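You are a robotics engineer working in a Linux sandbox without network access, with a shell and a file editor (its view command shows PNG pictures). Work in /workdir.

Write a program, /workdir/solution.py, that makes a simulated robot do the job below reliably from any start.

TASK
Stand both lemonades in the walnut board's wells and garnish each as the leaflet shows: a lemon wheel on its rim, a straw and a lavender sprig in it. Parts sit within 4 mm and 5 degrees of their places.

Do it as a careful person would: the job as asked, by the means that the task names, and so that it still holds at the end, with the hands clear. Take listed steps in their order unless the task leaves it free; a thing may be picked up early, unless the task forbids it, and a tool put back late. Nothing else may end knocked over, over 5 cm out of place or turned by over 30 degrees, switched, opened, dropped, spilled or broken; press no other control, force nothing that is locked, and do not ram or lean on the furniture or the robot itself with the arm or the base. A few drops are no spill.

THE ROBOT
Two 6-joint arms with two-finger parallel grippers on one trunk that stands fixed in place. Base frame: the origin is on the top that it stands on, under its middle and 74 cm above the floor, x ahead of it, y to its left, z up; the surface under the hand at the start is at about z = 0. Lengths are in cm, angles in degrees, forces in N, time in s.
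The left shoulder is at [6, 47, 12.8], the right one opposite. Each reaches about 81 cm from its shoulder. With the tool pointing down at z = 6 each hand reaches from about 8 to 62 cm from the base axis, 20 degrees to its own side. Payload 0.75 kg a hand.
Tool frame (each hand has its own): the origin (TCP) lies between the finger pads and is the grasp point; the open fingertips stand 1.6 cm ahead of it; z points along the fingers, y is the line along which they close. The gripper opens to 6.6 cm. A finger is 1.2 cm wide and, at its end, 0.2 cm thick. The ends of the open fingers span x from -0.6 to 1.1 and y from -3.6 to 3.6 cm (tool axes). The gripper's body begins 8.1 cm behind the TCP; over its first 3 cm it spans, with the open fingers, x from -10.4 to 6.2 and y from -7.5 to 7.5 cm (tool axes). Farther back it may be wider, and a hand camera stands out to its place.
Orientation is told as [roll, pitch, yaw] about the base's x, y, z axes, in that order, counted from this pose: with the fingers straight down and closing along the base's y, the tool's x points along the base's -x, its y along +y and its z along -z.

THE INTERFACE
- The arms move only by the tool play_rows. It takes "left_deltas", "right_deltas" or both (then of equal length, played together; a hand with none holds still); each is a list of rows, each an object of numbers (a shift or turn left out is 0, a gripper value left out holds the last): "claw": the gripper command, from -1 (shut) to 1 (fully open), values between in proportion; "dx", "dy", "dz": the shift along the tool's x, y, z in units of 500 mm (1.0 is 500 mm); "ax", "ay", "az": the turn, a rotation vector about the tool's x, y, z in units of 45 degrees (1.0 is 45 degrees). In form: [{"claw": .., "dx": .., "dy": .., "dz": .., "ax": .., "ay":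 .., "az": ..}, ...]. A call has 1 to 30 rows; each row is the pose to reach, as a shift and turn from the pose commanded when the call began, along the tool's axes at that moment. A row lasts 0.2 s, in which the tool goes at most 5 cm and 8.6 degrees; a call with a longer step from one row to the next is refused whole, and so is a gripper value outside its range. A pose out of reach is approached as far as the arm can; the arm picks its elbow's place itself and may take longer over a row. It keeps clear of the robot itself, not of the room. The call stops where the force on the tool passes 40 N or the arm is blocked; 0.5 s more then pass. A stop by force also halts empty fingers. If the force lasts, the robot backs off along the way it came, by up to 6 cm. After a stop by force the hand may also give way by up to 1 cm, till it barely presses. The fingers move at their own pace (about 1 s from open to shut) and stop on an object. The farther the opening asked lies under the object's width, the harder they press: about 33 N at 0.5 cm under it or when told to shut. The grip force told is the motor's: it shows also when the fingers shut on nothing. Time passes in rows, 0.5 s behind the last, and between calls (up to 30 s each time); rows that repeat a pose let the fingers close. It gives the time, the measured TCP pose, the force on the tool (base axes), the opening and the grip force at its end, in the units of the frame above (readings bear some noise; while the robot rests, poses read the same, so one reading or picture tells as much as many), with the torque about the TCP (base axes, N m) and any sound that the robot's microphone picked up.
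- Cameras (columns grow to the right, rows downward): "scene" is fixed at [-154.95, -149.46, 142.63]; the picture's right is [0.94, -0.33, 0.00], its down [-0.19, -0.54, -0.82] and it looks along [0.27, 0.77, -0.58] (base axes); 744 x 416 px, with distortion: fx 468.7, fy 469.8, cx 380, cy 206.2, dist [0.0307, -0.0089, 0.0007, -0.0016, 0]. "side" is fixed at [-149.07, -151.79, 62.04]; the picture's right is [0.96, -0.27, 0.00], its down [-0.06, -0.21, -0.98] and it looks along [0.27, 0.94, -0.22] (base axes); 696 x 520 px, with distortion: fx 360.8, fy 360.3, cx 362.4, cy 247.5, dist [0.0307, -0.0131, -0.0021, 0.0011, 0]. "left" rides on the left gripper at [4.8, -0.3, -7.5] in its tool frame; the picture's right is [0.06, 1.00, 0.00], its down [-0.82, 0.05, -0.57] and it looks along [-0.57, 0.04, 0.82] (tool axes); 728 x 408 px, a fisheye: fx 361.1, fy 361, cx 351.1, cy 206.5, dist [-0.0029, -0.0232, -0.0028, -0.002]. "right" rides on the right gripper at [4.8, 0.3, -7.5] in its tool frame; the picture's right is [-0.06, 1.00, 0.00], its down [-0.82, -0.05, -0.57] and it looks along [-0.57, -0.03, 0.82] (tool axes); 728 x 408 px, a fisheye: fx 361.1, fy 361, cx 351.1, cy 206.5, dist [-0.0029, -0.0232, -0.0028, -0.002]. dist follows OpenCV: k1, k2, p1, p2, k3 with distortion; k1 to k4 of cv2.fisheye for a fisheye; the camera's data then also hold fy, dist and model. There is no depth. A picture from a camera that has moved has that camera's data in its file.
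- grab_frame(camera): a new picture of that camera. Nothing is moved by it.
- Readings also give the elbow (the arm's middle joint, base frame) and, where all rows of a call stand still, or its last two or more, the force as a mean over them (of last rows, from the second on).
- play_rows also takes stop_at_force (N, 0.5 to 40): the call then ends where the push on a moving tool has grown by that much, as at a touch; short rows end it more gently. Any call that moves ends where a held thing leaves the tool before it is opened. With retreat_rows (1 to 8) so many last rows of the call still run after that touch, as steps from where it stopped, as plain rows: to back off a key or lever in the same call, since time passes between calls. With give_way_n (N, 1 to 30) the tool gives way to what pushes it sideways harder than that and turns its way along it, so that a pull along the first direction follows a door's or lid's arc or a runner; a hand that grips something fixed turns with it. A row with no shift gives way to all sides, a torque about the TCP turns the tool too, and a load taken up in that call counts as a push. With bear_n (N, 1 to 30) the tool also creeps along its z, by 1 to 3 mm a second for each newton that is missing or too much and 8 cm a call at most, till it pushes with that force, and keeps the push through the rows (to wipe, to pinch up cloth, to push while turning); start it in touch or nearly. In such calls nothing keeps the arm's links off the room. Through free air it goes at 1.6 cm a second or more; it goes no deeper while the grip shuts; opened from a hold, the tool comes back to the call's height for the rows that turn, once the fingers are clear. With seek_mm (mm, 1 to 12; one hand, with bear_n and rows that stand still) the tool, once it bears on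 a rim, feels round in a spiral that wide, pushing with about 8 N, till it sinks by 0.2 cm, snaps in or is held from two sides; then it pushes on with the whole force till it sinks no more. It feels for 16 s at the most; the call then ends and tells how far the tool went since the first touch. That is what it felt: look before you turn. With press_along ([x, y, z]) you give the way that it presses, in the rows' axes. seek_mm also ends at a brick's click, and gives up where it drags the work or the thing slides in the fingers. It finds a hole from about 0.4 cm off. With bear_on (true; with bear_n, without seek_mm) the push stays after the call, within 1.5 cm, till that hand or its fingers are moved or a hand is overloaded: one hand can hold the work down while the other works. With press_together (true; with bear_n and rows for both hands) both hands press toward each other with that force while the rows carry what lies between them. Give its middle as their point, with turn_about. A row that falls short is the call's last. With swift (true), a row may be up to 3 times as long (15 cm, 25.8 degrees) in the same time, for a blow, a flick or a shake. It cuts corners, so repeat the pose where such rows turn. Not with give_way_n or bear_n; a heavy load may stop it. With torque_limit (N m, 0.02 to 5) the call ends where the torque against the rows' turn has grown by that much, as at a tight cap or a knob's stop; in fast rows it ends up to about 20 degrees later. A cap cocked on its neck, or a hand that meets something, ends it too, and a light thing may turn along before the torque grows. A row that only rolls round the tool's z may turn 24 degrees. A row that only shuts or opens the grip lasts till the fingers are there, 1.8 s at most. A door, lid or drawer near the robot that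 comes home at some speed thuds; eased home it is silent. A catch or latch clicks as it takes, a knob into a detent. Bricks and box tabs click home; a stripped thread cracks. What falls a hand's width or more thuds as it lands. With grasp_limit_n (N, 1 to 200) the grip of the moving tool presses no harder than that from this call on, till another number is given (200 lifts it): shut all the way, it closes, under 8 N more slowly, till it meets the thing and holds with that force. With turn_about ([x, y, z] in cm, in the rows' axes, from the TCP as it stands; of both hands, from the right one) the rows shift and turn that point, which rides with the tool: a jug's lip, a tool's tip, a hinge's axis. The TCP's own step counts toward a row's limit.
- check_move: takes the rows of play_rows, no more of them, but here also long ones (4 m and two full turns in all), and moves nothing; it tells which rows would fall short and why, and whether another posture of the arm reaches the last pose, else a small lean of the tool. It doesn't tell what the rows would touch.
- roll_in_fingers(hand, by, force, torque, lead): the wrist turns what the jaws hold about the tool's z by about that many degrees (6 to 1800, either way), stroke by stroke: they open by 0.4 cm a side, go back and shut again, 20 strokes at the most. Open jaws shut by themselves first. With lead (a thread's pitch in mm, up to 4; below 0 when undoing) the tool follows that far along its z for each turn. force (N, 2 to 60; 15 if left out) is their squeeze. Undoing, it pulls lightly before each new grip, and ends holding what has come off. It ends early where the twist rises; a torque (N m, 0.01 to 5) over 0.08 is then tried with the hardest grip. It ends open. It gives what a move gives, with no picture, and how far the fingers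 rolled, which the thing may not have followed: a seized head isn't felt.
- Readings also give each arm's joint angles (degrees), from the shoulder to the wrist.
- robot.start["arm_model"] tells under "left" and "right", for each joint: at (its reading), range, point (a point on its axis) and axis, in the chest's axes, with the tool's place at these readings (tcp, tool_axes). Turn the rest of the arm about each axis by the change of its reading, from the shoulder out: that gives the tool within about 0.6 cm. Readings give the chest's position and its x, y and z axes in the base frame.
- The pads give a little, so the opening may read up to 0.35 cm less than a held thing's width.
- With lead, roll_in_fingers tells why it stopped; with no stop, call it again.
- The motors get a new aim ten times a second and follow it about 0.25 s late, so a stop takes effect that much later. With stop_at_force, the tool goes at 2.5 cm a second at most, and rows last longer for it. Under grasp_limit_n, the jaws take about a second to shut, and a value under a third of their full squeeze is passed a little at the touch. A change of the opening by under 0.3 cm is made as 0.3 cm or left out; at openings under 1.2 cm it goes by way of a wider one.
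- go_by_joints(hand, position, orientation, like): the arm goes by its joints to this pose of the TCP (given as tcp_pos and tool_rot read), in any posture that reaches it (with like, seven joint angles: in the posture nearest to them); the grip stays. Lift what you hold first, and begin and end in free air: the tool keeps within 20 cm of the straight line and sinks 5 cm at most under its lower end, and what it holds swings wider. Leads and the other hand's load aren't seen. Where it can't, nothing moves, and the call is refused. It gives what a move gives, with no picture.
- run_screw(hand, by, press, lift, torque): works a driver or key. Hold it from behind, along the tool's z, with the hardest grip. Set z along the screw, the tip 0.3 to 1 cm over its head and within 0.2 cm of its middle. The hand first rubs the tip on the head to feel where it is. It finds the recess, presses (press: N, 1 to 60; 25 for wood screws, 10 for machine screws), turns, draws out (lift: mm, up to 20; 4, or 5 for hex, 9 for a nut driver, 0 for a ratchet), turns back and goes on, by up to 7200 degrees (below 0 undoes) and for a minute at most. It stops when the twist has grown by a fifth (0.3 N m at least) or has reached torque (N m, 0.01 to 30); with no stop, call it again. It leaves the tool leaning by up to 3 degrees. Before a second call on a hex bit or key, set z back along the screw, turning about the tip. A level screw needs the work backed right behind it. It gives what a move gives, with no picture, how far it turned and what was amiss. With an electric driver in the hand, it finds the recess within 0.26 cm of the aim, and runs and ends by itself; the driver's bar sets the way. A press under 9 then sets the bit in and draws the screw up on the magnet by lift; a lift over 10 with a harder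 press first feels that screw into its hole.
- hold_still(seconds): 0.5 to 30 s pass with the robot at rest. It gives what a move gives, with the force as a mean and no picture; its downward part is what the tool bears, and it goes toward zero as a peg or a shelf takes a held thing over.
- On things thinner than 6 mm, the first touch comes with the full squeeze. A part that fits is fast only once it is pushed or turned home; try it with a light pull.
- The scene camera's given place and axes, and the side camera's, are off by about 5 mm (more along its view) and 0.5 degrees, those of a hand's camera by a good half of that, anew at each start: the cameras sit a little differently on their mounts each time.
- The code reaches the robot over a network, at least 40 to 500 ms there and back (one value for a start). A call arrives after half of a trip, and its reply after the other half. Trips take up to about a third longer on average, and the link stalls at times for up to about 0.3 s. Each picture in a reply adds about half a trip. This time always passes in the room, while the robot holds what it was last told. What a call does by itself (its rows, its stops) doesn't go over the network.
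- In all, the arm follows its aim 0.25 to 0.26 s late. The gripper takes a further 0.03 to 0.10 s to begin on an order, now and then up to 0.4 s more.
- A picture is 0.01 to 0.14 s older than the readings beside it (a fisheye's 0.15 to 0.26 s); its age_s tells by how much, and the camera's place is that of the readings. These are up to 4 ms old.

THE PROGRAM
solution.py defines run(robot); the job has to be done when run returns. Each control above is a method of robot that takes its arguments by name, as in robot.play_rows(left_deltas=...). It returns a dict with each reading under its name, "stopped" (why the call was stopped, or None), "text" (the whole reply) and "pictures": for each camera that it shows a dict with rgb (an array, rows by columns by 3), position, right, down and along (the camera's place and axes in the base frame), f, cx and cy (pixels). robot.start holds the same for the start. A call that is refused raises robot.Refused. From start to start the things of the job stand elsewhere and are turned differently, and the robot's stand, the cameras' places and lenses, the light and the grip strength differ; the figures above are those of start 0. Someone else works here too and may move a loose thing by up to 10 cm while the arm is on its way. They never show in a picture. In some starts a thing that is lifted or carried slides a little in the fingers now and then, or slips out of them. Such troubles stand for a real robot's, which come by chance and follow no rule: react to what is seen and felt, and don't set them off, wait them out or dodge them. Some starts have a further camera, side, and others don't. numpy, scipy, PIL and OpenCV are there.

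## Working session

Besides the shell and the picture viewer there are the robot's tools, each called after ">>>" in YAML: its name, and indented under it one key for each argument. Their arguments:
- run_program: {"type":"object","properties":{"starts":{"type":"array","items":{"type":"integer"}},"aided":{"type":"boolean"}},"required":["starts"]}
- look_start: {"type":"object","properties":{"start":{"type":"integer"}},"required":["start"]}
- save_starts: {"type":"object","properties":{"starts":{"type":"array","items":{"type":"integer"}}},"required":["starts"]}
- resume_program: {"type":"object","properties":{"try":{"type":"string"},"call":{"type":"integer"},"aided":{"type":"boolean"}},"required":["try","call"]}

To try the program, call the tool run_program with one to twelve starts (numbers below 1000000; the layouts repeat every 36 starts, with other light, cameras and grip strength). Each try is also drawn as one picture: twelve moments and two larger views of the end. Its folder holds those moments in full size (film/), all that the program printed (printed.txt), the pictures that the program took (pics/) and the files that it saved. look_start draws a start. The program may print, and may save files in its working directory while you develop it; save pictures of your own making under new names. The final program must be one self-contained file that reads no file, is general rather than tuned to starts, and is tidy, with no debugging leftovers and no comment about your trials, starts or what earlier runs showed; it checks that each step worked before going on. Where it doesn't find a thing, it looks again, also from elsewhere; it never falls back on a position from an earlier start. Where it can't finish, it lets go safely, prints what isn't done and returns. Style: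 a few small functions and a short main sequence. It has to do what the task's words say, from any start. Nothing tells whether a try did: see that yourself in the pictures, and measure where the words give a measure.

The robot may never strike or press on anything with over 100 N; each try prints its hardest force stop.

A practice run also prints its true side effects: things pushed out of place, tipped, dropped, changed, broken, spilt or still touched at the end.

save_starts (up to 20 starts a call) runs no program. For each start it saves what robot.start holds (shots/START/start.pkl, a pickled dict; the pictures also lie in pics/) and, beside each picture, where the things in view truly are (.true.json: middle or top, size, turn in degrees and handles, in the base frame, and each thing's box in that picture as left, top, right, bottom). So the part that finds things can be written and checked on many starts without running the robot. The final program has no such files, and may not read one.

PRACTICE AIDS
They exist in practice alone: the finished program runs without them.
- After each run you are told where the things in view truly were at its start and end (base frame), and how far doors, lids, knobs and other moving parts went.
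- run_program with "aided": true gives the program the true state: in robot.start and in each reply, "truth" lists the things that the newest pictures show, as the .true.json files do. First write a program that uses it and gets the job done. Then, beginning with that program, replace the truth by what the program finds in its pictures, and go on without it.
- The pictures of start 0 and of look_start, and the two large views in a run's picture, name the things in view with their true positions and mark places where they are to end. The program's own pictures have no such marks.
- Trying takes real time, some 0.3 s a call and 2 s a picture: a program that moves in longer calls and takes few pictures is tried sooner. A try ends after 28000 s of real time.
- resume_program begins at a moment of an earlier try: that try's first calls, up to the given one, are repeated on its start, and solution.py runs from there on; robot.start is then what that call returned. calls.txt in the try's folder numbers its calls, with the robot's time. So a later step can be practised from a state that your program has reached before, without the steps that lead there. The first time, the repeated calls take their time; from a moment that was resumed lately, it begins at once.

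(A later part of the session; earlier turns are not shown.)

```bash
cd /workdir && wc -l src/*.py dev/*.py && cat src/a_geom.py
```

```text
  133 src/a_geom.py
  254 src/b_view.py
  152 src/c_arm.py
  115 src/d_plan.py
   75 src/e_cell.py
   72 dev/base.py
   30 dev/colours.py
   16 dev/crop.py
   12 dev/crop2.py
   50 dev/devkit.py
   44 dev/errmodel.py
   46 dev/ex1.py
   26 dev/ex2.py
   71 dev/ex3.py
   45 dev/ex4.py
   52 dev/fingerfit.py
    5 dev/lib.py
   15 dev/sheet.py
   23 dev/t_cal.py
    9 dev/t_fk.py
   27 dev/tools_layout.py
  117 dev/truefit.py
   33 dev/viz.py
 1422 total
"""Two garnished lemonades on the walnut board.

Both arms first calibrate themselves on the board with their hand cameras. The left arm then
stands the glasses in the wells, the right arm sets the lemon wheels and the straws, and the left
arm adds the lavender. Every step is aimed by sight and checked afterwards.

Lengths are in cm and angles in degrees. A pose is [x, y, z, yaw, pitch, tilt] of the TCP: the
fingers point down, lean by pitch toward the heading yaw, and by tilt to its left.
"""
import cv2
import numpy as np
from scipy.ndimage import gaussian_filter, gaussian_filter1d, map_coordinates
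from scipy.optimize import least_squares
from scipy.spatial.transform import Rotation

X, Y, Z = np.eye(3)
DOWN = np.diag([-1.0, 1.0, -1.0])
SIDE = {"left": 1, "right": -1}
UPPER_ARM, FOREARM, HAND, KINK = 30.594, 30.0, 19.97, 11.31
JOINT_LOW = np.array([-170, -100, 16, -165, 22, -168])
JOINT_HIGH = np.array([170, 66, 165, 165, 122, 168])
FRICTION = np.array([0.17, 0.5, 0.5, 0.15, 0.13, 0.15])  # half of each joint's dead band


class Trouble(Exception):
    """A step cannot be done as planned."""


# ---------------------------------------------------------------- geometry

def unit(v):
    return v / (np.linalg.norm(v, axis=-1, keepdims=True) + 1e-12)


def dot(a, b):
    return np.sum(a * b, -1)


def turn(vector):
    """Rotation matrices for rotation vectors in degrees."""
    return Rotation.from_rotvec(np.radians(vector)).as_matrix()


def turned_by(R):
    return np.degrees(Rotation.from_matrix(R).as_rotvec())


def about(axis, angle):
    return turn(np.multiply.outer(angle, axis))


def heading(angle):
    return about(Z, angle) @ X


def bearing(v):
    return np.degrees(np.arctan2(v[..., 1], v[..., 0]))


def wrap(angle, middle=0.0, period=360.0):
    return (angle - middle + period / 2) % period - period / 2 + middle


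def ring(n):
    return heading(np.arange(n) * 360.0 / n)


def axes_of(pose):
    """The tool's axes at a pose, as columns."""
    return about(Z, pose[..., 3]) @ about(Y, -pose[..., 4]) @ about(X, pose[..., 5]) @ DOWN


def pose_of(hand, p, R):
    yaw, pitch, tilt = Rotation.from_matrix(R @ DOWN).as_euler("ZYX", degrees=True).T
    return np.concatenate([p, np.stack([wrap(yaw, -65 * SIDE[hand]), -pitch, tilt], -1)], -1)


def shoulder(hand):
    return np.array([6.0, 47.0 * SIDE[hand], 12.8])


def forward(hand, q):
    """TCP, tool axes, elbow and wrist for joint angles."""
    s, (q1, q2, q3, q4, q5, q6) = SIDE[hand], np.moveaxis(q, -1, 0)
    waist = about(Z, -s * q1)
    elbow = shoulder(hand) + UPPER_ARM * (waist @ about(Y, q2 + KINK))[..., 2]
    fore = waist @ about(Y, q2 + q3)
    wrist = elbow + FOREARM * fore[..., 2]
    R = fore @ about(Z, -s * q4) @ about(Y, q5) @ about(Z, -s * q6)
    return wrist + HAND * R[..., 2], R, elbow, wrist


def inverse(hand, p, R):
    """Joint angles for a TCP and tool axes; out of reach, the elbow comes out past its limit."""
    s, w = SIDE[hand], p - HAND * R[..., 2] - shoulder(hand)
    d = np.linalg.norm(w, axis=-1)
    lean = np.degrees(np.arccos(w[..., 2] / d))
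    up, down = (np.degrees(np.arccos(np.clip((a * a + d * d - b * b) / (2 * a * d), -1, 1)))
                for a, b in ((UPPER_ARM, FOREARM), (FOREARM, UPPER_ARM)))
    fore = about(Z, bearing(w)) @ about(Y, lean + down)
    W = np.swapaxes(fore, -1, -2) @ R
    q4 = np.degrees(np.arctan2(W[..., 1, 2], W[..., 0, 2]))
    q5 = np.degrees(np.arccos(np.clip(W[..., 2, 2], -1, 1)))
    q6 = np.degrees(np.arctan2(W[..., 2, 1], -W[..., 2, 0]))
    return np.stack([-s * bearing(w), lean - up - KINK, up + down + KINK, -s * q4, q5, -s * q6], -1)


class Camera:
    """A fisheye picture and where it was taken from."""

    def __init__(self, picture, p, R):
        self.picture, self.p, self.R = picture, p, R
        self.focal = np.array([picture["f"], picture["fy"]])
        self.middle = np.array([picture["cx"], picture["cy"]])
        self.size = np.array(picture["rgb"].shape[1::-1])

    def stretch(self, angle):
        return np.polyval(np.r_[self.picture["dist"][::-1], 1], np.minimum(angle, 1.25) ** 2)

    def pixels(self, points):
        v = (points - self.p) @ self.R
        angle = np.arctan2(np.hypot(v[..., 0], v[..., 1]), v[..., 2])
        return unit(v[..., :2]) * (angle * self.stretch(angle))[..., None] * self.focal + self.middle

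    def rays(self, pixels):
        m = (pixels - self.middle) / self.focal
        angle = radius = np.linalg.norm(m, axis=-1, keepdims=True)
        for _ in range(8):
            angle = radius / self.stretch(angle)
        return np.concatenate([unit(m) * np.sin(angle), np.cos(angle)], -1) @ self.R.T

    def holds(self, pixels, margin=3):
        return np.all((pixels > margin) & (pixels < self.size - 1 - margin), -1)
```

```bash
cd /workdir && cat src/b_view.py
```

```text
# ---------------------------------------------------------------- pictures

# A finger in tool axes, y counted from its pad: the edges that the hand's camera sees, and its hull.
FINGER_EDGES = np.array([[1.71, 2.17, -2.78], [0.86, 0.03, 1.70], [-0.13, -0.01, 1.58], [-2.42, 0.64, -4.70]])
FINGER_HULL = np.vstack([FINGER_EDGES, [[2.3, 2.7, -5.0], [2.15, 2.65, -3.5], [2.15, 0.6, -3.5], [1.8, 3.2, -6.5],
                                        [-2.9, 0.7, -6.2], [-2.0, 3.4, -7.0], [1.5, 0.6, -7.0]]])
GLARE = 0.4  # pixels by which the bright table eats into darker things
# Hues as log(red / green) and log(green / blue) in white light: their middles, then their spreads.
HUES = {"walnut": (0.23, 0.18, 0.08, 0.08), "bamboo": (0.24, 0.42, 0.13, 0.12), "lemon": (0.05, 0.95, 0.12, 0.36),
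        "copper": (0.52, 0.56, 0.12, 0.2), "drink": (0.48, -0.52, 0.22, 0.22), "bloom": (0.14, -0.42, 0.11, 0.18),
        "leaf": (-0.13, 0.3, 0.08, 0.17)}


def finger_points(points, gap):
    """Points of both fingers at an opening."""
    return (points + Y * gap / 2) * np.array([[[1, 1, 1]], [[1, -1, 1]]])


def sample(image, pixels):
    return map_coordinates(image, [pixels[..., 1], pixels[..., 0]], order=1, mode="nearest")


class View(Camera):
    """A hand camera's picture with its hue maps and the part of it that the fingers leave free."""

    def __init__(self, picture, tool, mount, gap):
        super().__init__(picture, *mount)
        self.tool, self.gap, self.maps = tool, gap, {}
        hidden = np.zeros(self.size[::-1], np.uint8)
        for hull in finger_points(FINGER_HULL, gap):
            cv2.fillConvexPoly(hidden, cv2.convexHull(self.pixels(dense(hull)).astype(np.int32)), 1)
        self.free = 1.0 - cv2.dilate(hidden, np.ones((7, 7)))
        self.p, self.R = tool[0] + tool[1] @ mount[0], tool[1] @ mount[1]
        rgb = picture["rgb"].astype(np.float32) + 6
        grey = (rgb.min(2) > 100) & (rgb.max(2) < np.minimum(255, 1.35 * rgb.min(2)))
        if grey.sum() > 500:
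            rgb /= np.median(rgb[grey] / rgb[grey].mean(1, keepdims=True), 0)
        self.rgb = rgb
        red, green, blue = np.log(cv2.GaussianBlur(rgb, (0, 0), 0.7)).transpose(2, 0, 1)
        self.maps = {"light": np.log(rgb.mean(2)), "blue": rgb[..., 2] / 255, "rg": red - green, "gb": green - blue}

    def map(self, name):
        if name not in self.maps:
            rg, gb, rg_spread, gb_spread = HUES[name]
            off = ((self.maps["rg"] - rg) / rg_spread) ** 2 + ((self.maps["gb"] - gb) / gb_spread) ** 2
            self.maps[name] = np.exp(-(off / 2.5) ** 2)
        return self.maps[name]

    def at(self, name, pixels):
        return sample(self.map(name), pixels)

    def shows(self, pixels):
        return self.holds(pixels) & (sample(self.free, pixels) > 0.5)

    def moved(self, change):
        """This view with the camera shifted (cm) and turned (degrees) about the TCP."""
        other = object.__new__(View)
        other.__dict__.update(self.__dict__)
        D, (p, R) = turn(change[3:6]), self.tool
        other.tool = p + change[:3], D @ R
        other.p, other.R = p + change[:3] + D @ (self.p - p), D @ self.R
        return other


def dense(corners):
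    """Points on all the lines between some corners."""
    return np.linspace(corners[:, None], corners[None], 5).reshape(-1, 3)


def across(camera, points, along, outward):
    """Where the points of a curve show, and the curve's outward normals in the picture."""
    pixels = camera.pixels(points)
    normals = unit(camera.pixels(points + 0.01 * along) - pixels)[:, ::-1] * [1, -1]
    return pixels, normals * np.sign(dot(normals, camera.pixels(points + 0.01 * outward) - pixels))[:, None]


def seek(view, curve, response, reach):
    """Look across a curve (points, tangents, normals) for the strongest response within reach.

    Gives which points show at all, which were found, and the found pixels with their normals.
    """
    pixels, normals = across(view, *curve)
    steps = np.arange(-reach, reach + 0.01, 0.25 if reach < 6 else 0.5)
    spots = pixels[:, None] + steps[:, None] * normals[:, None]
    strength = response(lambda name, d=0: view.at(name, spots + d * normals[:, None]))
    best = np.argmax(gaussian_filter1d(strength, 1.5, axis=1) * (1 - 0.3 * (steps / reach) ** 2), 1)
    hits = pixels + steps[best, None] * normals
    shown = view.shows(pixels) & view.shows(hits)
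    found = shown & (strength.max(1) > 1) & (best > 0) & (best < len(steps) - 1)
    return shown, found, hits, normals


def fit_edges(model, guess, spread, reaches, edge_error=0.7):
    """Fit parameters so that a model's curves lie on the pictures' edges.

    model(x) lists (view, curve, response). Gives the parameters, the number of points that lie on
    an edge, their share of the points in view, and the edges' weighted misses with their slopes.
    """
    x = np.array(guess, float)
    for reach in reaches:
        sights = [seek(view, curve, response, reach) for view, curve, response in model(x)]

        def misses(x):
            return np.concatenate([dot(view.pixels(curve[0][found]) - hits[found], normals[found])
                                   for (view, curve, _), (_, found, hits, normals) in zip(model(x), sights)])

        for _ in range(3):
            miss = misses(x)
            slopes = np.array([(misses(x + step) - miss) / step.sum() for step in np.diag(spread * 1e-3)]).T
            weight = 1 / (edge_error * np.sqrt(1 + (miss / max(0.6, reach / 4)) ** 2))
            A, b = slopes * weight[:, None], miss * weight
            step = np.linalg.lstsq(np.vstack([A, np.diag(1 / spread)]), -np.r_[b, (x - guess) / spread], rcond=None)[0]
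            x = x + step
    good = int(np.sum(np.abs(misses(x)) < 1.2))
    return Fit(x, good, good / max(1, sum(sight[0].sum() for sight in sights)), A, b + A @ step)


class Fit:
    """What fit_edges found."""

    def __init__(self, x, count, share, slopes, misses):
        self.x, self.count, self.share, self.slopes, self.misses = x, count, share, slopes, misses


def peaks(score, cells, count, apart):
    """The best cells of a score, no two of them close together, with their scores."""
    score, best = score.copy(), []
    for _ in range(count):
        i = np.argmax(score)
        best.append((cells[i], score[i]))
        score[np.linalg.norm(cells[:, :2] - cells[i, :2], axis=1) < apart] = -np.inf
    return best


def grid(low, high, step):
    return np.stack(np.meshgrid(*map(np.arange, low, high, np.broadcast_to(step, len(low))), indexing="ij"),
                    -1).reshape(-1, len(low))


def fit_mount(views, given):
    """Where the camera sits on the hand, from the open fingers' edges in a mean of pictures."""
    picture = dict(views[0].picture, rgb=np.mean([view.picture["rgb"] for view in views], 0))
    base = View(picture, (np.zeros(3), np.eye(3)), given, views[0].gap)
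    base.free[:] = 1
    points = np.vstack([np.linspace(a, b, n)[1:-1] for a, b, n in zip(FINGER_EDGES, FINGER_EDGES[1:], (16, 8, 18))])
    along = np.repeat(unit(np.diff(FINGER_EDGES, axis=0)), (14, 6, 16), 0)
    outward = np.repeat([X, -Y, -Y], (14, 6, 16), 0)
    curve = finger_points(points, base.gap).reshape(-1, 3), *(finger_points(v, 0).reshape(-1, 3) for v in (along, outward))

    def response(at):
        return (at("blue", 0.7) - at("blue", -0.7)) * (at("blue", -4) < 0.35) * 20

    fit = fit_edges(lambda x: [(base.moved(x), curve, response)], np.zeros(6), np.repeat([0.25, 0.3], 3), (25, 14, 6, 3, 2))
    seen = base.moved(fit.x)
    return (seen.p, seen.R) if fit.share > 0.7 else given


# ---------------------------------------------------------------- the board

BOARD_HALF, BOARD_TOP, BOARD_CORNER = np.array([12.5, 6.0]), 1.7, 2.2
WELL_OFFSET, WELL_RADIUS, WELL_FLOOR = 5.5, 3.15, 1.0


def rounded_outline(half, corner, n):
    """Points round a rounded rectangle, with their outward normals."""
    points = ring(n)[:, :2] * half
    points *= 1 / np.abs(points / half).max(1, keepdims=True)
    core = np.clip(points, corner - half, half - corner)
    normals = unit(points - core)
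    return np.pad(core + corner * normals, ((0, 0), (0, 1))), np.pad(normals, ((0, 0), (0, 1)))


def silhouette(eye, middle, R, points, normals, low, high):
    """The outline of a prism along R's z as an eye sees it."""
    points, normals, up = middle + points @ R.T, normals @ R.T, R[:, 2]
    near_end = (dot(eye - points, normals) > 0) != (dot(eye - middle, up) > 0)
    return points + np.where(near_end, high, low)[:, None] * up, np.cross(up, normals), normals


def wells_of(board):
    """The wells' middles on the table, the left one first."""
    return [np.r_[board[:2], 0] + side * WELL_OFFSET * heading(board[2]) for side in (1, -1)]


def board_edge(at):
    inside = np.maximum(at("rg", -2.5) + at("gb", -2.5), at("rg", -4.5) + at("gb", -4.5))
    return (at("blue", 0.7 - GLARE) - at("blue", -0.7 - GLARE)) * 25 * (inside - at("rg", 3) - at("gb", 3) > 0.1) * (at("blue", 3) > 0.25)


def well_edge(at):
    return (at("light", 0.7) - at("light", -0.7)) * 12 * (at("walnut", 2.5) > 0.3) * (at("rg", -4) > 0.1)


def board_curves(view, board, eye, wells=True):
    """The board's outline and the far edges of its wells, as fit_edges wants them."""
    outline = rounded_outline(BOARD_HALF, BOARD_CORNER, 140)
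    curves = [(view, silhouette(eye, np.r_[board[:2], 0], about(Z, board[2]), *outline, 0, BOARD_TOP), board_edge)]
    for well in wells_of(board) if wells else []:
        far = ring(40)[dot(ring(40), unit(well - eye)) > 0.15]
        curves.append((view, (well + BOARD_TOP * Z + WELL_RADIUS * far, np.cross(Z, far), far), well_edge))
    return curves


def spot_board(view, count=3):
    """Likely places [x, y, yaw] of the board: a walnut patch of its shape on bright ground."""
    cells = grid((-10, -45), (50, 45), 0.5).reshape(120, 180, 2)
    pixels = view.pixels(np.pad(cells, ((0, 0), (0, 0), (0, 1)), constant_values=1.2))
    wood, shown = view.at("walnut", pixels), view.shows(pixels)
    bright = (view.at("blue", pixels) > 0.4) * (view.at("rg", pixels) < 0.1)
    scores, yaws = [], np.arange(0, 180, 6)
    for yaw in yaws:
        local = np.abs(grid((-17, -17), (17.1, 17.1), 0.5) @ about(Z, yaw)[:2, :2]).reshape(69, 69, 2)
        inner, outer = (np.all(local < BOARD_HALF + margin, -1) * 1.0 for margin in (0, 3))
        scores.append(sum(cv2.filter2D(image * shown, -1, kernel, borderType=cv2.BORDER_CONSTANT) for image, kernel in
                          ((wood - 0.3 - 0.5 * bright, inner), (0.3 * bright - wood, outer - inner))))
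    places = np.c_[cells.reshape(-1, 2), yaws[np.argmax(scores, 0).ravel()]]
    return [place for place, _ in peaks(np.max(scores, 0).ravel(), places, count, 5)]


def sight_board(view, board, spread=(0.6, 1.0), reaches=(10, 6, 3, 2), wells=True):
    """Fit how the camera is off its pose from the look of the board at a known place."""
    return fit_edges(lambda x: board_curves(view.moved(x), board, view.p, wells), np.zeros(6), np.repeat(spread, 3), reaches)


def relative_to(board, p, R):
    B = about(Z, board[2])
    return B.T @ (p - np.r_[board[:2], 0]), B.T @ R


def board_sighting(view, guesses):
    """Measure a view's camera against the board; None if the board is at none of the guesses.

    Gives the board's place as this view has it, and a function that tells how badly a camera pose
    and a place of the board go with the picture.
    """
    fits = [(sight_board(view, guess, (2.0, 3.0), (16, 10, 6, 3, 2)), guess) for guess in guesses]
    fit, board = max(fits, key=lambda pair: pair[0].count * pair[0].share)
    if fit.count < 70 or fit.share < 0.6:
        return None
    seen, B = view.moved(fit.x), about(Z, board[2])
    p0, R0 = relative_to(board, seen.p, seen.R)
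    lever = seen.tool[0] - seen.p
    Q, T = np.linalg.qr(fit.slopes)
    wobble = T * np.repeat([0.1, 0.2], 3)
    whiten = np.linalg.inv(np.linalg.cholesky(np.eye(6) + wobble @ wobble.T))

    def misfit(p, R, board):
        p, R = relative_to(board, p, R)
        D = B @ R @ R0.T @ B.T
        return whiten @ (Q.T @ fit.misses + T @ np.r_[B @ (p - p0) + D @ lever - lever, turned_by(D)])

    return board, misfit
```

```bash
cd /workdir && cat src/c_arm.py src/d_plan.py src/e_cell.py
```

```text
# ---------------------------------------------------------------- arms

# The hand as balls [x, y, z, radius] in tool axes; the fingers' y is counted from the pad.
FINGER_BALLS = np.array([[0.3, 0.1, 1.1, 0.55], [0.3, 0.4, 0.1, 0.75], [0.2, 0.9, -1.2, 1.0], [0.8, 1.4, -2.7, 1.2],
                         [-0.9, 1.4, -2.7, 1.2], [1.0, 1.6, -4.6, 1.4], [-1.5, 1.6, -4.6, 1.4], [0.6, 2.0, -6.8, 1.8],
                         [-1.5, 2.0, -6.8, 1.8]])
BODY_BALLS = np.array([[-0.4, y, -10.6, 3.0] for y in (-5.2, -1.8, 1.8, 5.2)] + [
    [5.0, 0, -8.3, 1.6], [-8.0, 0, -10.6, 3.0], [-4.5, 0, -11.5, 2.6], [0, 0, -14.5, 4.0], [0, 0, -20, 3.6]])
# Prior spreads of an arm's calibration: six joint offsets, a shift, and a turn of the camera.
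CALIBRATION_SPREAD = np.array([1.5, 1.2, 1.2, 3.5, 1.8, 3.5, 0.35, 0.35, 0.25, 0.2, 0.2, 0.2])
OPEN = 6.6


class Arm:
    """One arm: where it truly is, what its camera sees, and how to move it against its joints' friction."""

    def __init__(self, robot, hand):
        self.robot, self.hand = robot, hand
        self.calibration, self.slack, self.load = np.zeros(12), np.zeros(6), np.zeros((0, 4))
        self.read(robot.start)
        p, R = forward(hand, self.q)[:2]
        self.picture = robot.start["pictures"][hand]
        eye, axes = self.given_eye(self.picture)
        self.given_mount = self.mount = R.T @ (eye - p), R.T @ axes

    @staticmethod
    def given_eye(picture):
        axes = np.array([picture["right"], picture["down"], picture["along"]], float).T
        return np.array(picture["position"], float), Rotation.from_matrix(axes).as_matrix()

    def read(self, reply):
        R = Rotation.from_euler("xyz", reply[self.hand + "_tool_rot"], degrees=True).as_matrix() @ DOWN
        self.q = inverse(self.hand, np.array(reply[self.hand + "_tcp_pos"], float), R)
        self.gap, self.reply = reply[self.hand + "_finger_gap"], reply

    def true_tool(self, q, calibration=None):
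        calibration = self.calibration if calibration is None else calibration
        p, R = forward(self.hand, q + calibration[:6])[:2]
        return p + calibration[6:9], R

    def true_mount(self, calibration=None):
        D = turn((self.calibration if calibration is None else calibration)[9:])
        return 1.6 * Z + D @ (self.mount[0] - 1.6 * Z), D @ self.mount[1]

    @property
    def tool(self):
        return self.true_tool(self.q)

    @property
    def pose(self):
        return pose_of(self.hand, *self.tool)

    def joints(self, poses):
        """The readings at which the tool truly has these poses."""
        return inverse(self.hand, poses[..., :3] - self.calibration[6:9], axes_of(poses)) - self.calibration[:6]

    def view_of(self, picture, gap):
        eye, axes = self.given_eye(picture)
        R = axes @ self.given_mount[1].T
        q = inverse(self.hand, eye - R @ self.given_mount[0], R)
        view = View(picture, self.true_tool(q), self.true_mount(), gap)
        view.q = q
        return view

    def look(self):
        self.wait(0.5)
        return self.view_of(self.robot.grab_frame(camera=self.hand)["pictures"][self.hand], self.gap)

    def wait(self, seconds):
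        self.read(self.robot.hold_still(seconds=seconds))

    def balls(self, poses, gap=None):
        """Centres and radii of balls that fill the arm, the hand and its load at some poses."""
        fingers = finger_points(FINGER_BALLS[:, :3], self.gap if gap is None else gap).reshape(-1, 3)
        local = np.vstack([fingers, BODY_BALLS[:, :3], self.load[:, :3]])
        hand = poses[..., None, :3] + local @ np.swapaxes(axes_of(poses), -1, -2)
        elbow, wrist = forward(self.hand, self.joints(poses))[2:]
        links = [shoulder(self.hand) + t * (elbow - shoulder(self.hand)) for t in (0.4, 0.6, 0.8, 1)]
        links += [elbow + t * (wrist - elbow) for t in (0.2, 0.4, 0.6, 0.8)]
        radii = np.r_[np.tile(FINGER_BALLS[:, 3], 2), BODY_BALLS[:, 3], self.load[:, 3], [3.2] * 8]
        return np.concatenate([hand, np.stack(links, -2)], -2), radii

    def play(self, poses, **options):
        """Play rows through some poses. Each joint is led by its friction's dead band, and eased at the end."""
        slack, last, aims = self.slack, self.q, [self.q + FRICTION * self.slack]
        for q in self.joints(poses):
            slack, last = np.clip(slack + (q - last) / 0.05, -1, 1), q
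            aims.append(q + FRICTION * slack)
        aims = np.array(aims + [aims[-1], last])
        elbow, wrist = forward(self.hand, aims)[2:]
        aims[:, 1] -= 0.02 * np.linalg.norm((wrist - shoulder(self.hand))[:, :2], axis=1)
        aims[:, 2] -= 0.017 * np.linalg.norm((wrist - elbow)[:, :2], axis=1)
        p, R = forward(self.hand, aims)[:2]
        rows = np.c_[(p[1:] - p[0]) @ R[0] / 50, turned_by(R[0].T @ R[1:]) / 45]
        rows = [dict(zip(("dx", "dy", "dz", "ax", "ay", "az"), row)) for row in rows.tolist()]
        self.read(self.robot.play_rows(**{self.hand + "_deltas": rows}, **options))
        self.slack = np.clip((last - self.q) / FRICTION, -1, 1)
        return not self.reply["stopped"]

    def move(self, *corners, step=2.5, **options):
        """Go straight from corner to corner; False if something stopped the arm."""
        poses = polyline([self.pose, *corners], step, 2 * step)[1:]
        parts = np.array_split(poses, int(np.ceil(len(poses) / 27)))
        return all(self.play(part, **options) for part in parts)

    def settle(self, goal, within=0.1, tries=6, step=1.5):
        """Move to a pose and correct till the readings agree with it."""
        for _ in range(tries):
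            self.move(goal, step=step)
            miss = self.pose - goal
            if np.linalg.norm(miss[:3]) < within and np.abs(miss[3:]).max() < 0.3 + 2 * within:
                break

    def grip(self, gap, force=None):
        limit = {"grasp_limit_n": force} if force else {}
        rows = [{"claw": float(np.clip(2 * gap / OPEN - 1, -1, 1))}] * 4
        self.read(self.robot.play_rows(**{self.hand + "_deltas": rows}, **limit))


def polyline(corners, step, turn_step):
    """Poses along straight lines between corners, evenly spaced."""
    poses = [corners[0]]
    for a, b in zip(corners, corners[1:]):
        n = max(np.linalg.norm((b - a)[:3]) / step, turning(a, b) / turn_step, 1)
        poses += list(np.linspace(a, b, int(np.ceil(n)) + 1)[1:])
    return np.array(poses)


def turning(a, b):
    """An upper bound on the angle through which the tool turns from pose a to pose b."""
    yaw, pitch, tilt = np.moveaxis(np.abs(b - a)[..., 3:], -1, 0)
    lean = np.sin(np.radians(np.maximum(np.abs(a[..., 4]), np.abs(b[..., 4]))))
    return np.sqrt(yaw ** 2 + pitch ** 2 + tilt ** 2 + 2 * yaw * tilt * lean)


def calibrate(arms, sightings, board):
    """Fit both arms' calibrations and the board's place to all sightings (arm, readings, misfit) of the board."""
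    def misfits(x):
        rows = [x[3:] / np.tile(CALIBRATION_SPREAD, len(arms))]
        for arm, q, misfit in sightings:
            calibration = x[3:].reshape(-1, 12)[arms.index(arm)]
            (p, R), (eye, axes) = arm.true_tool(q, calibration), arm.true_mount(calibration)
            row = misfit(p + R @ eye, R @ axes, x[:3])
            rows.append(row / (1 + row @ row / 40) ** 0.25)
        return np.concatenate(rows)

    x = least_squares(misfits, np.concatenate([board] + [arm.calibration for arm in arms]), max_nfev=12).x
    for arm, calibration in zip(arms, x[3:].reshape(-1, 12)):
        arm.calibration = calibration
    return x[:3]


# ---------------------------------------------------------------- planning
# Obstacles are upright cylinders, one a row: [x, y, radius, bottom, top].

TABLE = np.array([[0, 0, 300, -50, 0.0]])
MAST = np.array([[0, 0, 5.2, 0, 11], [0, 0, 2.6, 0, 90]])
LEAFLET_ZONE = np.array([[131 + 0.7 * z, 0, 100, 0, z + 3] for z in range(0, 25, 4)])
UNSURVEYED = np.array([[0, 0, 300, 0, 23.0]])
RANDOM = np.random.default_rng(1)


def as_obstacles(centres, radii):
    radii = np.broadcast_to(radii, len(centres))
    return np.c_[centres[:, :2], radii, centres[:, 2] - radii, centres[:, 2] + radii]


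def distance_to(obstacles, points):
    """How far each point is from the nearest obstacle; below 0 inside one."""
    x, y, z = points.astype(np.float32).reshape(-1, 3).T
    nearest = np.full(len(x), 1e3, np.float32)
    for ox, oy, radius, bottom, top in obstacles.tolist():
        side, over = np.sqrt((x - ox) ** 2 + (y - oy) ** 2) - radius, np.maximum(bottom - z, z - top)
        corner = np.sqrt(np.maximum(side, 0) ** 2 + np.maximum(over, 0) ** 2)
        nearest = np.minimum(nearest, corner + np.minimum(np.maximum(side, over), 0))
    return nearest.reshape(points.shape[:-1])


def clearance(arm, poses, obstacles, gap=None):
    centres, radii = arm.balls(poses, gap)
    return np.min(distance_to(obstacles, centres) - radii, -1)


def joint_room(arm, poses):
    """Degrees to the nearest joint limit."""
    q = arm.joints(poses)
    return np.minimum(q - JOINT_LOW, JOINT_HIGH - q).min(-1)


def route(arm, goal, obstacles, upright=False, wish=3.0):
    """Corners of a clear way to the goal. If upright, the tool leans no more than at its two ends."""
    start = arm.pose
    ends = clearance(arm, np.array([start, goal]), obstacles)
    room = min(0, *joint_room(arm, np.array([start, goal]))) - 1.5

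    def cost(paths):
        steps = np.linalg.norm(np.diff(paths, axis=1) * [1, 1, 1, 0.15, 0.15, 0.15], axis=-1)
        run = np.pad(np.cumsum(steps, 1), ((0, 0), (1, 0)))
        allowed = np.minimum(wish, np.minimum(ends[0] + 0.15 * run, ends[1] + 0.15 * (run[:, -1:] - run)))
        clear = clearance(arm, paths, obstacles)
        strain = np.maximum(room - joint_room(arm, paths), 0).max(1)
        strain += np.abs(np.diff(arm.joints(paths), axis=1)).max((1, 2)) > 90
        tight = np.maximum(allowed - clear, 0)
        safe = (strain == 0) & np.all(clear > np.minimum(allowed - 0.25, 0.9), 1)
        return run[:, -1] + 30 * tight.max(1) ** 2 + 60 * np.mean(tight, 1) + 20 * strain + 100 * ~safe, safe

    direct = polyline([start, goal], 1, 3)
    price, safe = cost(direct[None])
    if safe[0] and price[0] < np.linalg.norm((goal - start) * [1, 1, 1, 0.15, 0.15, 0.15]) + 3:
        return [goal]
    spread = np.array([6, 6, 5, 25, 10, 8]) * ([1, 1, 1, 1, 0, 0] if upright else 1)
    for attempt in range(3):
        lifted = np.linspace(start, goal, 3) + np.multiply.outer([0, 4, 8, 13, 18], [0, 0, 1, 0, 0, 0])[:, None]
        elite = np.vstack([lifted, np.linspace(start, goal, 5)[None, 1:4]])
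        for scale in np.geomspace(1 + attempt / 2, 0.12, 9):
            noise = RANDOM.normal(size=(130, 3, 6)) * (RANDOM.random((130, 3, 1)) < 0.6)
            vias = np.vstack([elite, elite[RANDOM.integers(len(elite), size=130)] + noise * spread * scale])
            corners = np.concatenate([np.tile(start, (len(vias), 1, 1)), vias, np.tile(goal, (len(vias), 1, 1))], 1)
            paths = np.linspace(corners[:, :-1], corners[:, 1:], 8, endpoint=False, axis=2).reshape(len(vias), -1, 6)
            elite = vias[np.argsort(cost(np.concatenate([paths, corners[:, -1:]], 1))[0])[:10]]
        for vias in elite:
            if cost(polyline([start, *vias, goal], 0.8, 3)[None])[1][0]:
                return [*vias, goal]
    raise Trouble(f"no clear way for the {arm.hand} arm")


def travel(arm, goal, obstacles, upright=False):
    if not arm.move(*route(arm, goal, obstacles, upright), step=2.0 if len(arm.load) else 2.8):
        raise Trouble(f"the {arm.hand} arm was stopped on its way: {arm.reply['stopped']}")


def vantages(arm, points, distance, obstacles, screens=None, room=2.5, count=5000):
    """Random clear poses from which the hand's camera has all the points in its picture, and the camera's places."""
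    eye = View(arm.picture, (np.zeros(3), np.eye(3)), arm.true_mount(), arm.gap)
    angles = RANDOM.uniform([-175, -35, -50], [175, 65, 50], (count, 3)) + [-65 * SIDE[arm.hand], 0, 0]
    R = axes_of(np.pad(angles, ((0, 0), (3, 0))))
    rays = eye.rays(RANDOM.uniform([0.25, 0.1], [0.75, 0.8], (count, 2)) * eye.size)
    target = eye.p + rays * RANDOM.uniform(*distance, (count, 1))
    poses = np.c_[points.mean(0) - np.einsum("nij,nj->ni", R, target), angles]
    pixels = eye.pixels((points - poses[:, None, :3]) @ R)
    keep = (joint_room(arm, poses) > 2) & np.all(eye.holds(pixels, 14) & eye.shows(pixels), 1)
    poses, eyes = poses[keep], (poses[:, :3] + R @ eye.p)[keep]
    if len(poses):
        keep = clearance(arm, poses, obstacles) > room
        if screens is not None:
            keep &= distance_to(screens, np.linspace(eyes[:, None], points, 24)[1:-1]).min((0, 2)) > 0
        poses, eyes = poses[keep], eyes[keep]
    return poses, eyes


def effort(arm, poses):
    return np.linalg.norm((poses - arm.pose) * [1, 1, 1, 0.15, 0.15, 0.15], axis=-1)


def go_to_best(arm, poses, scores, obstacles, upright=False):
    """Travel to the best of some poses to which there is a way."""
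    for i in np.argsort(-scores)[:4]:
        try:
            corners = route(arm, poses[i], obstacles, upright)
        except Trouble:
            continue
        if not arm.move(*corners, step=2.0 if len(arm.load) else 2.8):
            raise Trouble(f"the {arm.hand} arm was stopped on its way: {arm.reply['stopped']}")
        return poses[i]
    raise Trouble(f"the {arm.hand} arm has no clear way to where it is needed")


# ---------------------------------------------------------------- the work place

class Cell:
    """Both arms and all that is known about the things on the table."""

    def __init__(self, robot):
        self.arms = self.left, self.right = Arm(robot, "left"), Arm(robot, "right")
        self.board, self.things, self.views = None, {}, []

    def obstacles(self, arm, *ignored):
        other = self.arms[arm is self.left]
        rows = [TABLE, MAST, LEAFLET_ZONE, as_obstacles(*other.balls(other.pose))]
        rows += [shape for name, shape in self.things.items() if name not in ignored]
        return np.vstack(rows)

    def screens(self, arm, *ignored):
        """What may stand in the line of sight of an arm's camera."""
        return self.obstacles(arm, "unsurveyed", *ignored)[1:]

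    def park(self, arm):
        side = SIDE[arm.hand]
        travel(arm, np.array([19, 38 * side, 33, -50 * side, 10, 0.0]), self.obstacles(arm))


def board_corners(board):
    return np.r_[board[:2], BOARD_TOP] + rounded_outline(BOARD_HALF, BOARD_CORNER, 16)[0] @ about(Z, board[2]).T


def first_sighting(cell, arm):
    """Look for the board from one high place after another."""
    side = SIDE[arm.hand]
    for pose in ([19, 26, 31, -88, -5, 0], [24, 22, 30, -80, -8, 0], [15, 24, 31, -95, -5, 0], [16, 34, 34, -85, 0, 0]):
        travel(arm, np.array(pose, float) * [1, side, 1, side, 1, 1], cell.obstacles(arm))
        view = arm.look()
        sighting = board_sighting(view, spot_board(view))
        if sighting:
            return view, sighting
    raise Trouble("the board is not to be seen")


def calibrate_arm(cell, arm, sightings, count=9):
    """Photograph the board from postures that differ as much as can be, and fit the arm's errors to that."""
    view, sighting = first_sighting(cell, arm)
    views = []
    for _ in range(2 * count):
        views.append(view)
        if sighting:
            sightings.append((arm, view.q, sighting[1]))
            arm.mount = fit_mount(views, arm.given_mount)
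            cell.board = calibrate(cell.arms, sightings, sighting[0] if cell.board is None else cell.board)
        taken = np.array([q for owner, q, _ in sightings if owner is arm])
        if len(taken) >= count:
            cell.views += [arm.view_of(view.picture, view.gap) for view in views]
            return
        obstacles = cell.obstacles(arm)
        poses, _ = vantages(arm, board_corners(cell.board), (28, 44), obstacles, cell.screens(arm), 3.0, 20000)
        novelty = np.linalg.norm((arm.joints(poses)[:, None] - [v.q for v in views]) * [2, 1.5, 1, 1, 1, 0.4], axis=-1)
        go_to_best(arm, poses, novelty.min(1) - 0.3 * effort(arm, poses), obstacles)
        view = arm.look()
        sighting = board_sighting(view, [cell.board] + spot_board(view, 1))
    raise Trouble("the board was seen too seldom to calibrate the arm")


def get_ready(cell):
    """Raise both hands and calibrate both arms."""
    cell.things["unsurveyed"] = UNSURVEYED
    for arm in cell.arms:
        arm.move(arm.pose + np.r_[0, 0, np.clip(30.5 - arm.pose[2], 0, None), 0, 0, 0])
        cell.park(arm)
    sightings = []
    for arm in (cell.right, cell.left):
        calibrate_arm(cell, arm, sightings)
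        cell.park(arm)
```

```bash
cd /workdir && cat dev/mk.sh dev/devkit.py dev/ex4.py dev/lib.py dev/sheet.py
```

```text
#!/bin/bash
# usage: mk.sh experiment.py  -> solution.py with the dev kit
cd /workdir; cat src/[a-y]_*.py dev/devkit.py dev/$1 > solution.py; python3 -m py_compile solution.py


# ======== development only
import pickle, time, traceback, io
np.set_printoptions(precision=2, suppress=True, linewidth=200)
OUT = []; REC = []; CTX = {}
def say(*a):
    s = io.StringIO(); print(*a, file=s); OUT.append('%6.1f ' % CTX.get('t', 0) + s.getvalue().rstrip())
class Spy:
    """Records every call."""
    def __init__(s, robot): s.robot, s.start, s.n, s.Refused = robot, robot.start, 0, robot.Refused
    def __getattr__(s, name):
        def call(**kw):
            r = getattr(s.robot, name)(**kw); s.n += 1
            if 'time_s' in r: CTX['t'] = r['time_s']
            if r.get('truth'): CTX['truth'] = r['truth']
            odd = {k: v for k, v in r.items() if v and ('reach' in k or 'sound' in k or 'short' in k or k == 'stopped' or 'heard' in k or 'micro' in k)}
            if odd: say('!!', s.n, name, odd)
            return r
        return call
_look = Arm.look
def _spy_look(self):
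    v = _look(self)
    REC.append(dict(hand=self.hand, picture=v.picture, tool=v.tool, mount=self.true_mount(), gap=v.gap, q=v.q, n=self.robot.n,
                    truth=CTX.get('truth'), tag=CTX.get('tag', ''), reply={k: x for k, x in self.reply.items() if k not in ('pictures', 'truth', 'text')}))
    return v
Arm.look = _spy_look
def truth(cell, fresh=True):
    """True things in the cell's frame."""
    if fresh: cell.left.robot.grab_frame(camera='scene')
    T = CTX['truth']
    if 'gauge' not in CTX:
        b = [t for t in T if 'board' in t['name']][0]
        a = wrap(cell.board[2] - b['yaw'], 0, 180); R = about(Z, a)
        CTX['gauge'] = a, R, np.r_[cell.board[:2], 0] - R @ np.r_[b['centre'][:2], 0]
    a, R, d = CTX['gauge']; out = {}
    for t in T:
        k = {'walnut': 'board', 'slim': 'glass', 'slit': 'wheel', 'copper': 'straw', 'cut': 'sprig', 'white': 'vase', 'bamboo': 'holder', 'steel': 'dish'}.get(t['name'].split()[0], t['name'])
        out.setdefault(k, []).append(np.r_[R @ t['centre'] + d, t['yaw'] + a, t['tilt']])
    return out
def dev_run(robot, body):
    CTX['truth'] = robot.start.get('truth'); spy = Spy(robot); t0 = time.time()
    cell = Cell(spy)
    try: body(cell)
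    except Exception: say(traceback.format_exc()); print('CRASH', OUT[-1][-300:])
    say('real %.0f s' % (time.time() - t0))
    open('out.txt', 'w').write('\n'.join(OUT) + '\n')
    start = {k: v for k, v in robot.start.items()}
    pickle.dump(dict(rec=REC, start=start, gauge=CTX.get('gauge'), board=cell.board, keep=CTX.get('keep'),
                     cal={a.hand: (a.calibration, a.mount) for a in cell.arms}), open('rec.pkl', 'wb'))
def true_things(cell):
    T=truth(cell);th=cell.things;th.clear();b=cell.board
    th['board']=np.array([[*(b[:2]+s*heading(b[2])[:2]),7.5,0,1.7] for s in(-6.5,0,6.5)])
    for i,g in enumerate(T['glass']): th[f'glass{i}']=np.array([[*g[:2],2.9,0,g[2]+7.5]])
    for i,g in enumerate(T['vase']): th[f'vase{i}']=np.array([[*g[:2],2.5,0,7]])
    for i,g in enumerate(T['straw']): th[f'straw{i}']=np.array([[*g[:2],.5,0,20.6]])
    for i,g in enumerate(T['sprig']):
        d=about(Z,g[3])@about(Y,g[4])@Z;th[f'sprig{i}']=as_obstacles(g[:3]+np.arange(-3,11,1.5)[:,None]*d,1.6)
    for k,hl,r,z in(('holder',3,3.5,5),('dish',2.7,4.6,3.6)):
        g=T[k][0];th[k]=np.array([[*(g[:2]+s*hl*heading(g[3])[:2]),r,0,z] for s in(-1,1)])
    for i,g in enumerate(T['wheel']): th[f'wheel{i}']=np.array([[*(g[:2]+s*heading(g[3])[:2]),.6,0,g[2]+2.5-abs(s)*.4] for s in(-2,-1,0,1,2)])
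    return T
def observe(cell,arm,pts,dist,direction,*ign,tag=''):
    obs=cell.obstacles(arm);poses,eyes=vantages(arm,pts,dist,obs,None,2.5,20000)
    go_to_best(arm,poses,dot(unit(eyes-pts.mean(0)),unit(np.array(direction,float))),obs);CTX['tag']=tag
    return arm.look()
def state(a): return f"pose {a.pose} F {a.reply[a.hand+'_ft_force']} gap {a.gap} grip {a.reply[a.hand+'_gripper_force']}"
def glass_test(cell,T,i,well,pitch,watch):
    L,R=cell.arms;g=T['glass'][i];name=f'glass{i}';H=12.5
    yaws=np.arange(-150,30,10.);P=np.array([[*g[:2],H,y,pitch,0] for y in yaws]);up=np.array([0,0,7,0,0,0.])
    obs=cell.obstacles(L,name);c=np.minimum(clearance(L,P,obs),clearance(L,P+up,obs));c[joint_room(L,P)<2]=-9
    p=P[np.argmax(np.minimum(c,4)-.01*abs(yaws+80))];say('clear',c.max(),p)
    p[:2]-=(axes_of(p)@[.3,0,.9])[:2]
    travel(L,p+up,cell.obstacles(L));L.settle(p+up);CTX['tag']='glass above';L.look()
    L.settle(p+up*.6);L.look();L.settle(p);CTX['tag']='glass around';L.look();say(state(L))
    L.grip(0,25);L.wait(.5);CTX['tag']='glass held';L.look();say(state(L),truth(cell)['glass'][i]-g)
    foot=axes_of(L.pose).T@(np.r_[g[:2],0]-L.pose[:3]);ax=axes_of(L.pose).T@Z
    L.move(p+up*.3,step=.7);L.settle(p+up*.6);CTX['tag']='glass lifted';L.look();say(state(L),truth(cell)['glass'][i]-g)
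    del cell.things[name];L.load=np.array([[*(foot+ax*h),3.1] for h in(2.8,5,8,11)])
    q=np.r_[0,0,0,bearing(well-shoulder('left')),pitch,0];q[:3]=well+Z*3.2-axes_of(q)@foot
    travel(L,q,cell.obstacles(L),True);L.settle(q);CTX['tag']='glass over well';L.look()
    t=truth(cell)['glass'][i];say(state(L),'true-well',t-np.r_[well+Z*7.5,0,0])
    for d in watch: observe(cell,R,well+Z*2.5+4*ring(8),(20,28),d,tag='watch')
    q[:2]-=(t[:2]-well[:2])
    for z in(2.4,2,1.6,1.2,.8,.4,0):
        q[2]=z-(axes_of(q)@foot)[2];L.move(q,step=.3);say(z,state(L),'true-well',truth(cell)['glass'][i]-np.r_[well+Z*7.5,0,0])
    CTX['tag']='watch down';R.look();L.grip(6.6);L.load=L.load[:0];say(state(L),'true-well',truth(cell)['glass'][i]-np.r_[well+Z*7.5,0,0])
    L.move(L.pose+up,step=1);CTX['tag']='glass left';L.look();R.look();say('true-well',truth(cell)['glass'][i]-np.r_[well+Z*7.5,0,0])
    cell.things[name]=np.array([[*well[:2],2.9,0,16]])
def body(cell):
    get_ready(cell);say(cell.board,[a.calibration for a in cell.arms])
    T=true_things(cell);say('gauge',CTX['gauge'][0],CTX['gauge'][2]);W=wells_of(cell.board)
    glass_test(cell,T,0,W[1],30,[(0,-1,.5),(1,-1,.6),(1,-.3,1)])
    glass_test(cell,T,1,W[0],30,[(1,-.5,.6),(-.6,-1,.8)])
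def run(robot): dev_run(robot,body)
import glob,pickle,sys,time,os
for f in sorted(glob.glob('/workdir/src/[a-y]_*.py')): exec(compile(open(f).read(),f,'exec'))
np.set_printoptions(precision=2,suppress=True,linewidth=200)
class Fake:
    def __init__(s,start): s.start=start
import sys,glob,cv2,numpy as np
def sheet(files,out,cols=3,scale=1.0,flip=True):
    t=[]
    for f in files:
        im=cv2.imread(f) if isinstance(f,str) else f
        if isinstance(f,str):
            if flip and ('left' in f or 'right' in f): im=im[::-1,::-1].copy()
            im=cv2.resize(im,(728,408))
            cv2.putText(im,f.split('/')[-1][:-4],(5,18),0,0.6,(0,255,0),2)
        if scale!=1: im=cv2.resize(im,None,fx=scale,fy=scale,interpolation=cv2.INTER_AREA)
        t.append(im)
    while len(t)%cols: t.append(t[0]*0)
    cv2.imwrite(out,np.vstack([np.hstack(t[i:i+cols]) for i in range(0,len(t),cols)]))
if __name__=='__main__':
    sheet(sys.argv[4:],sys.argv[1],int(sys.argv[2]),float(sys.argv[3]))
```

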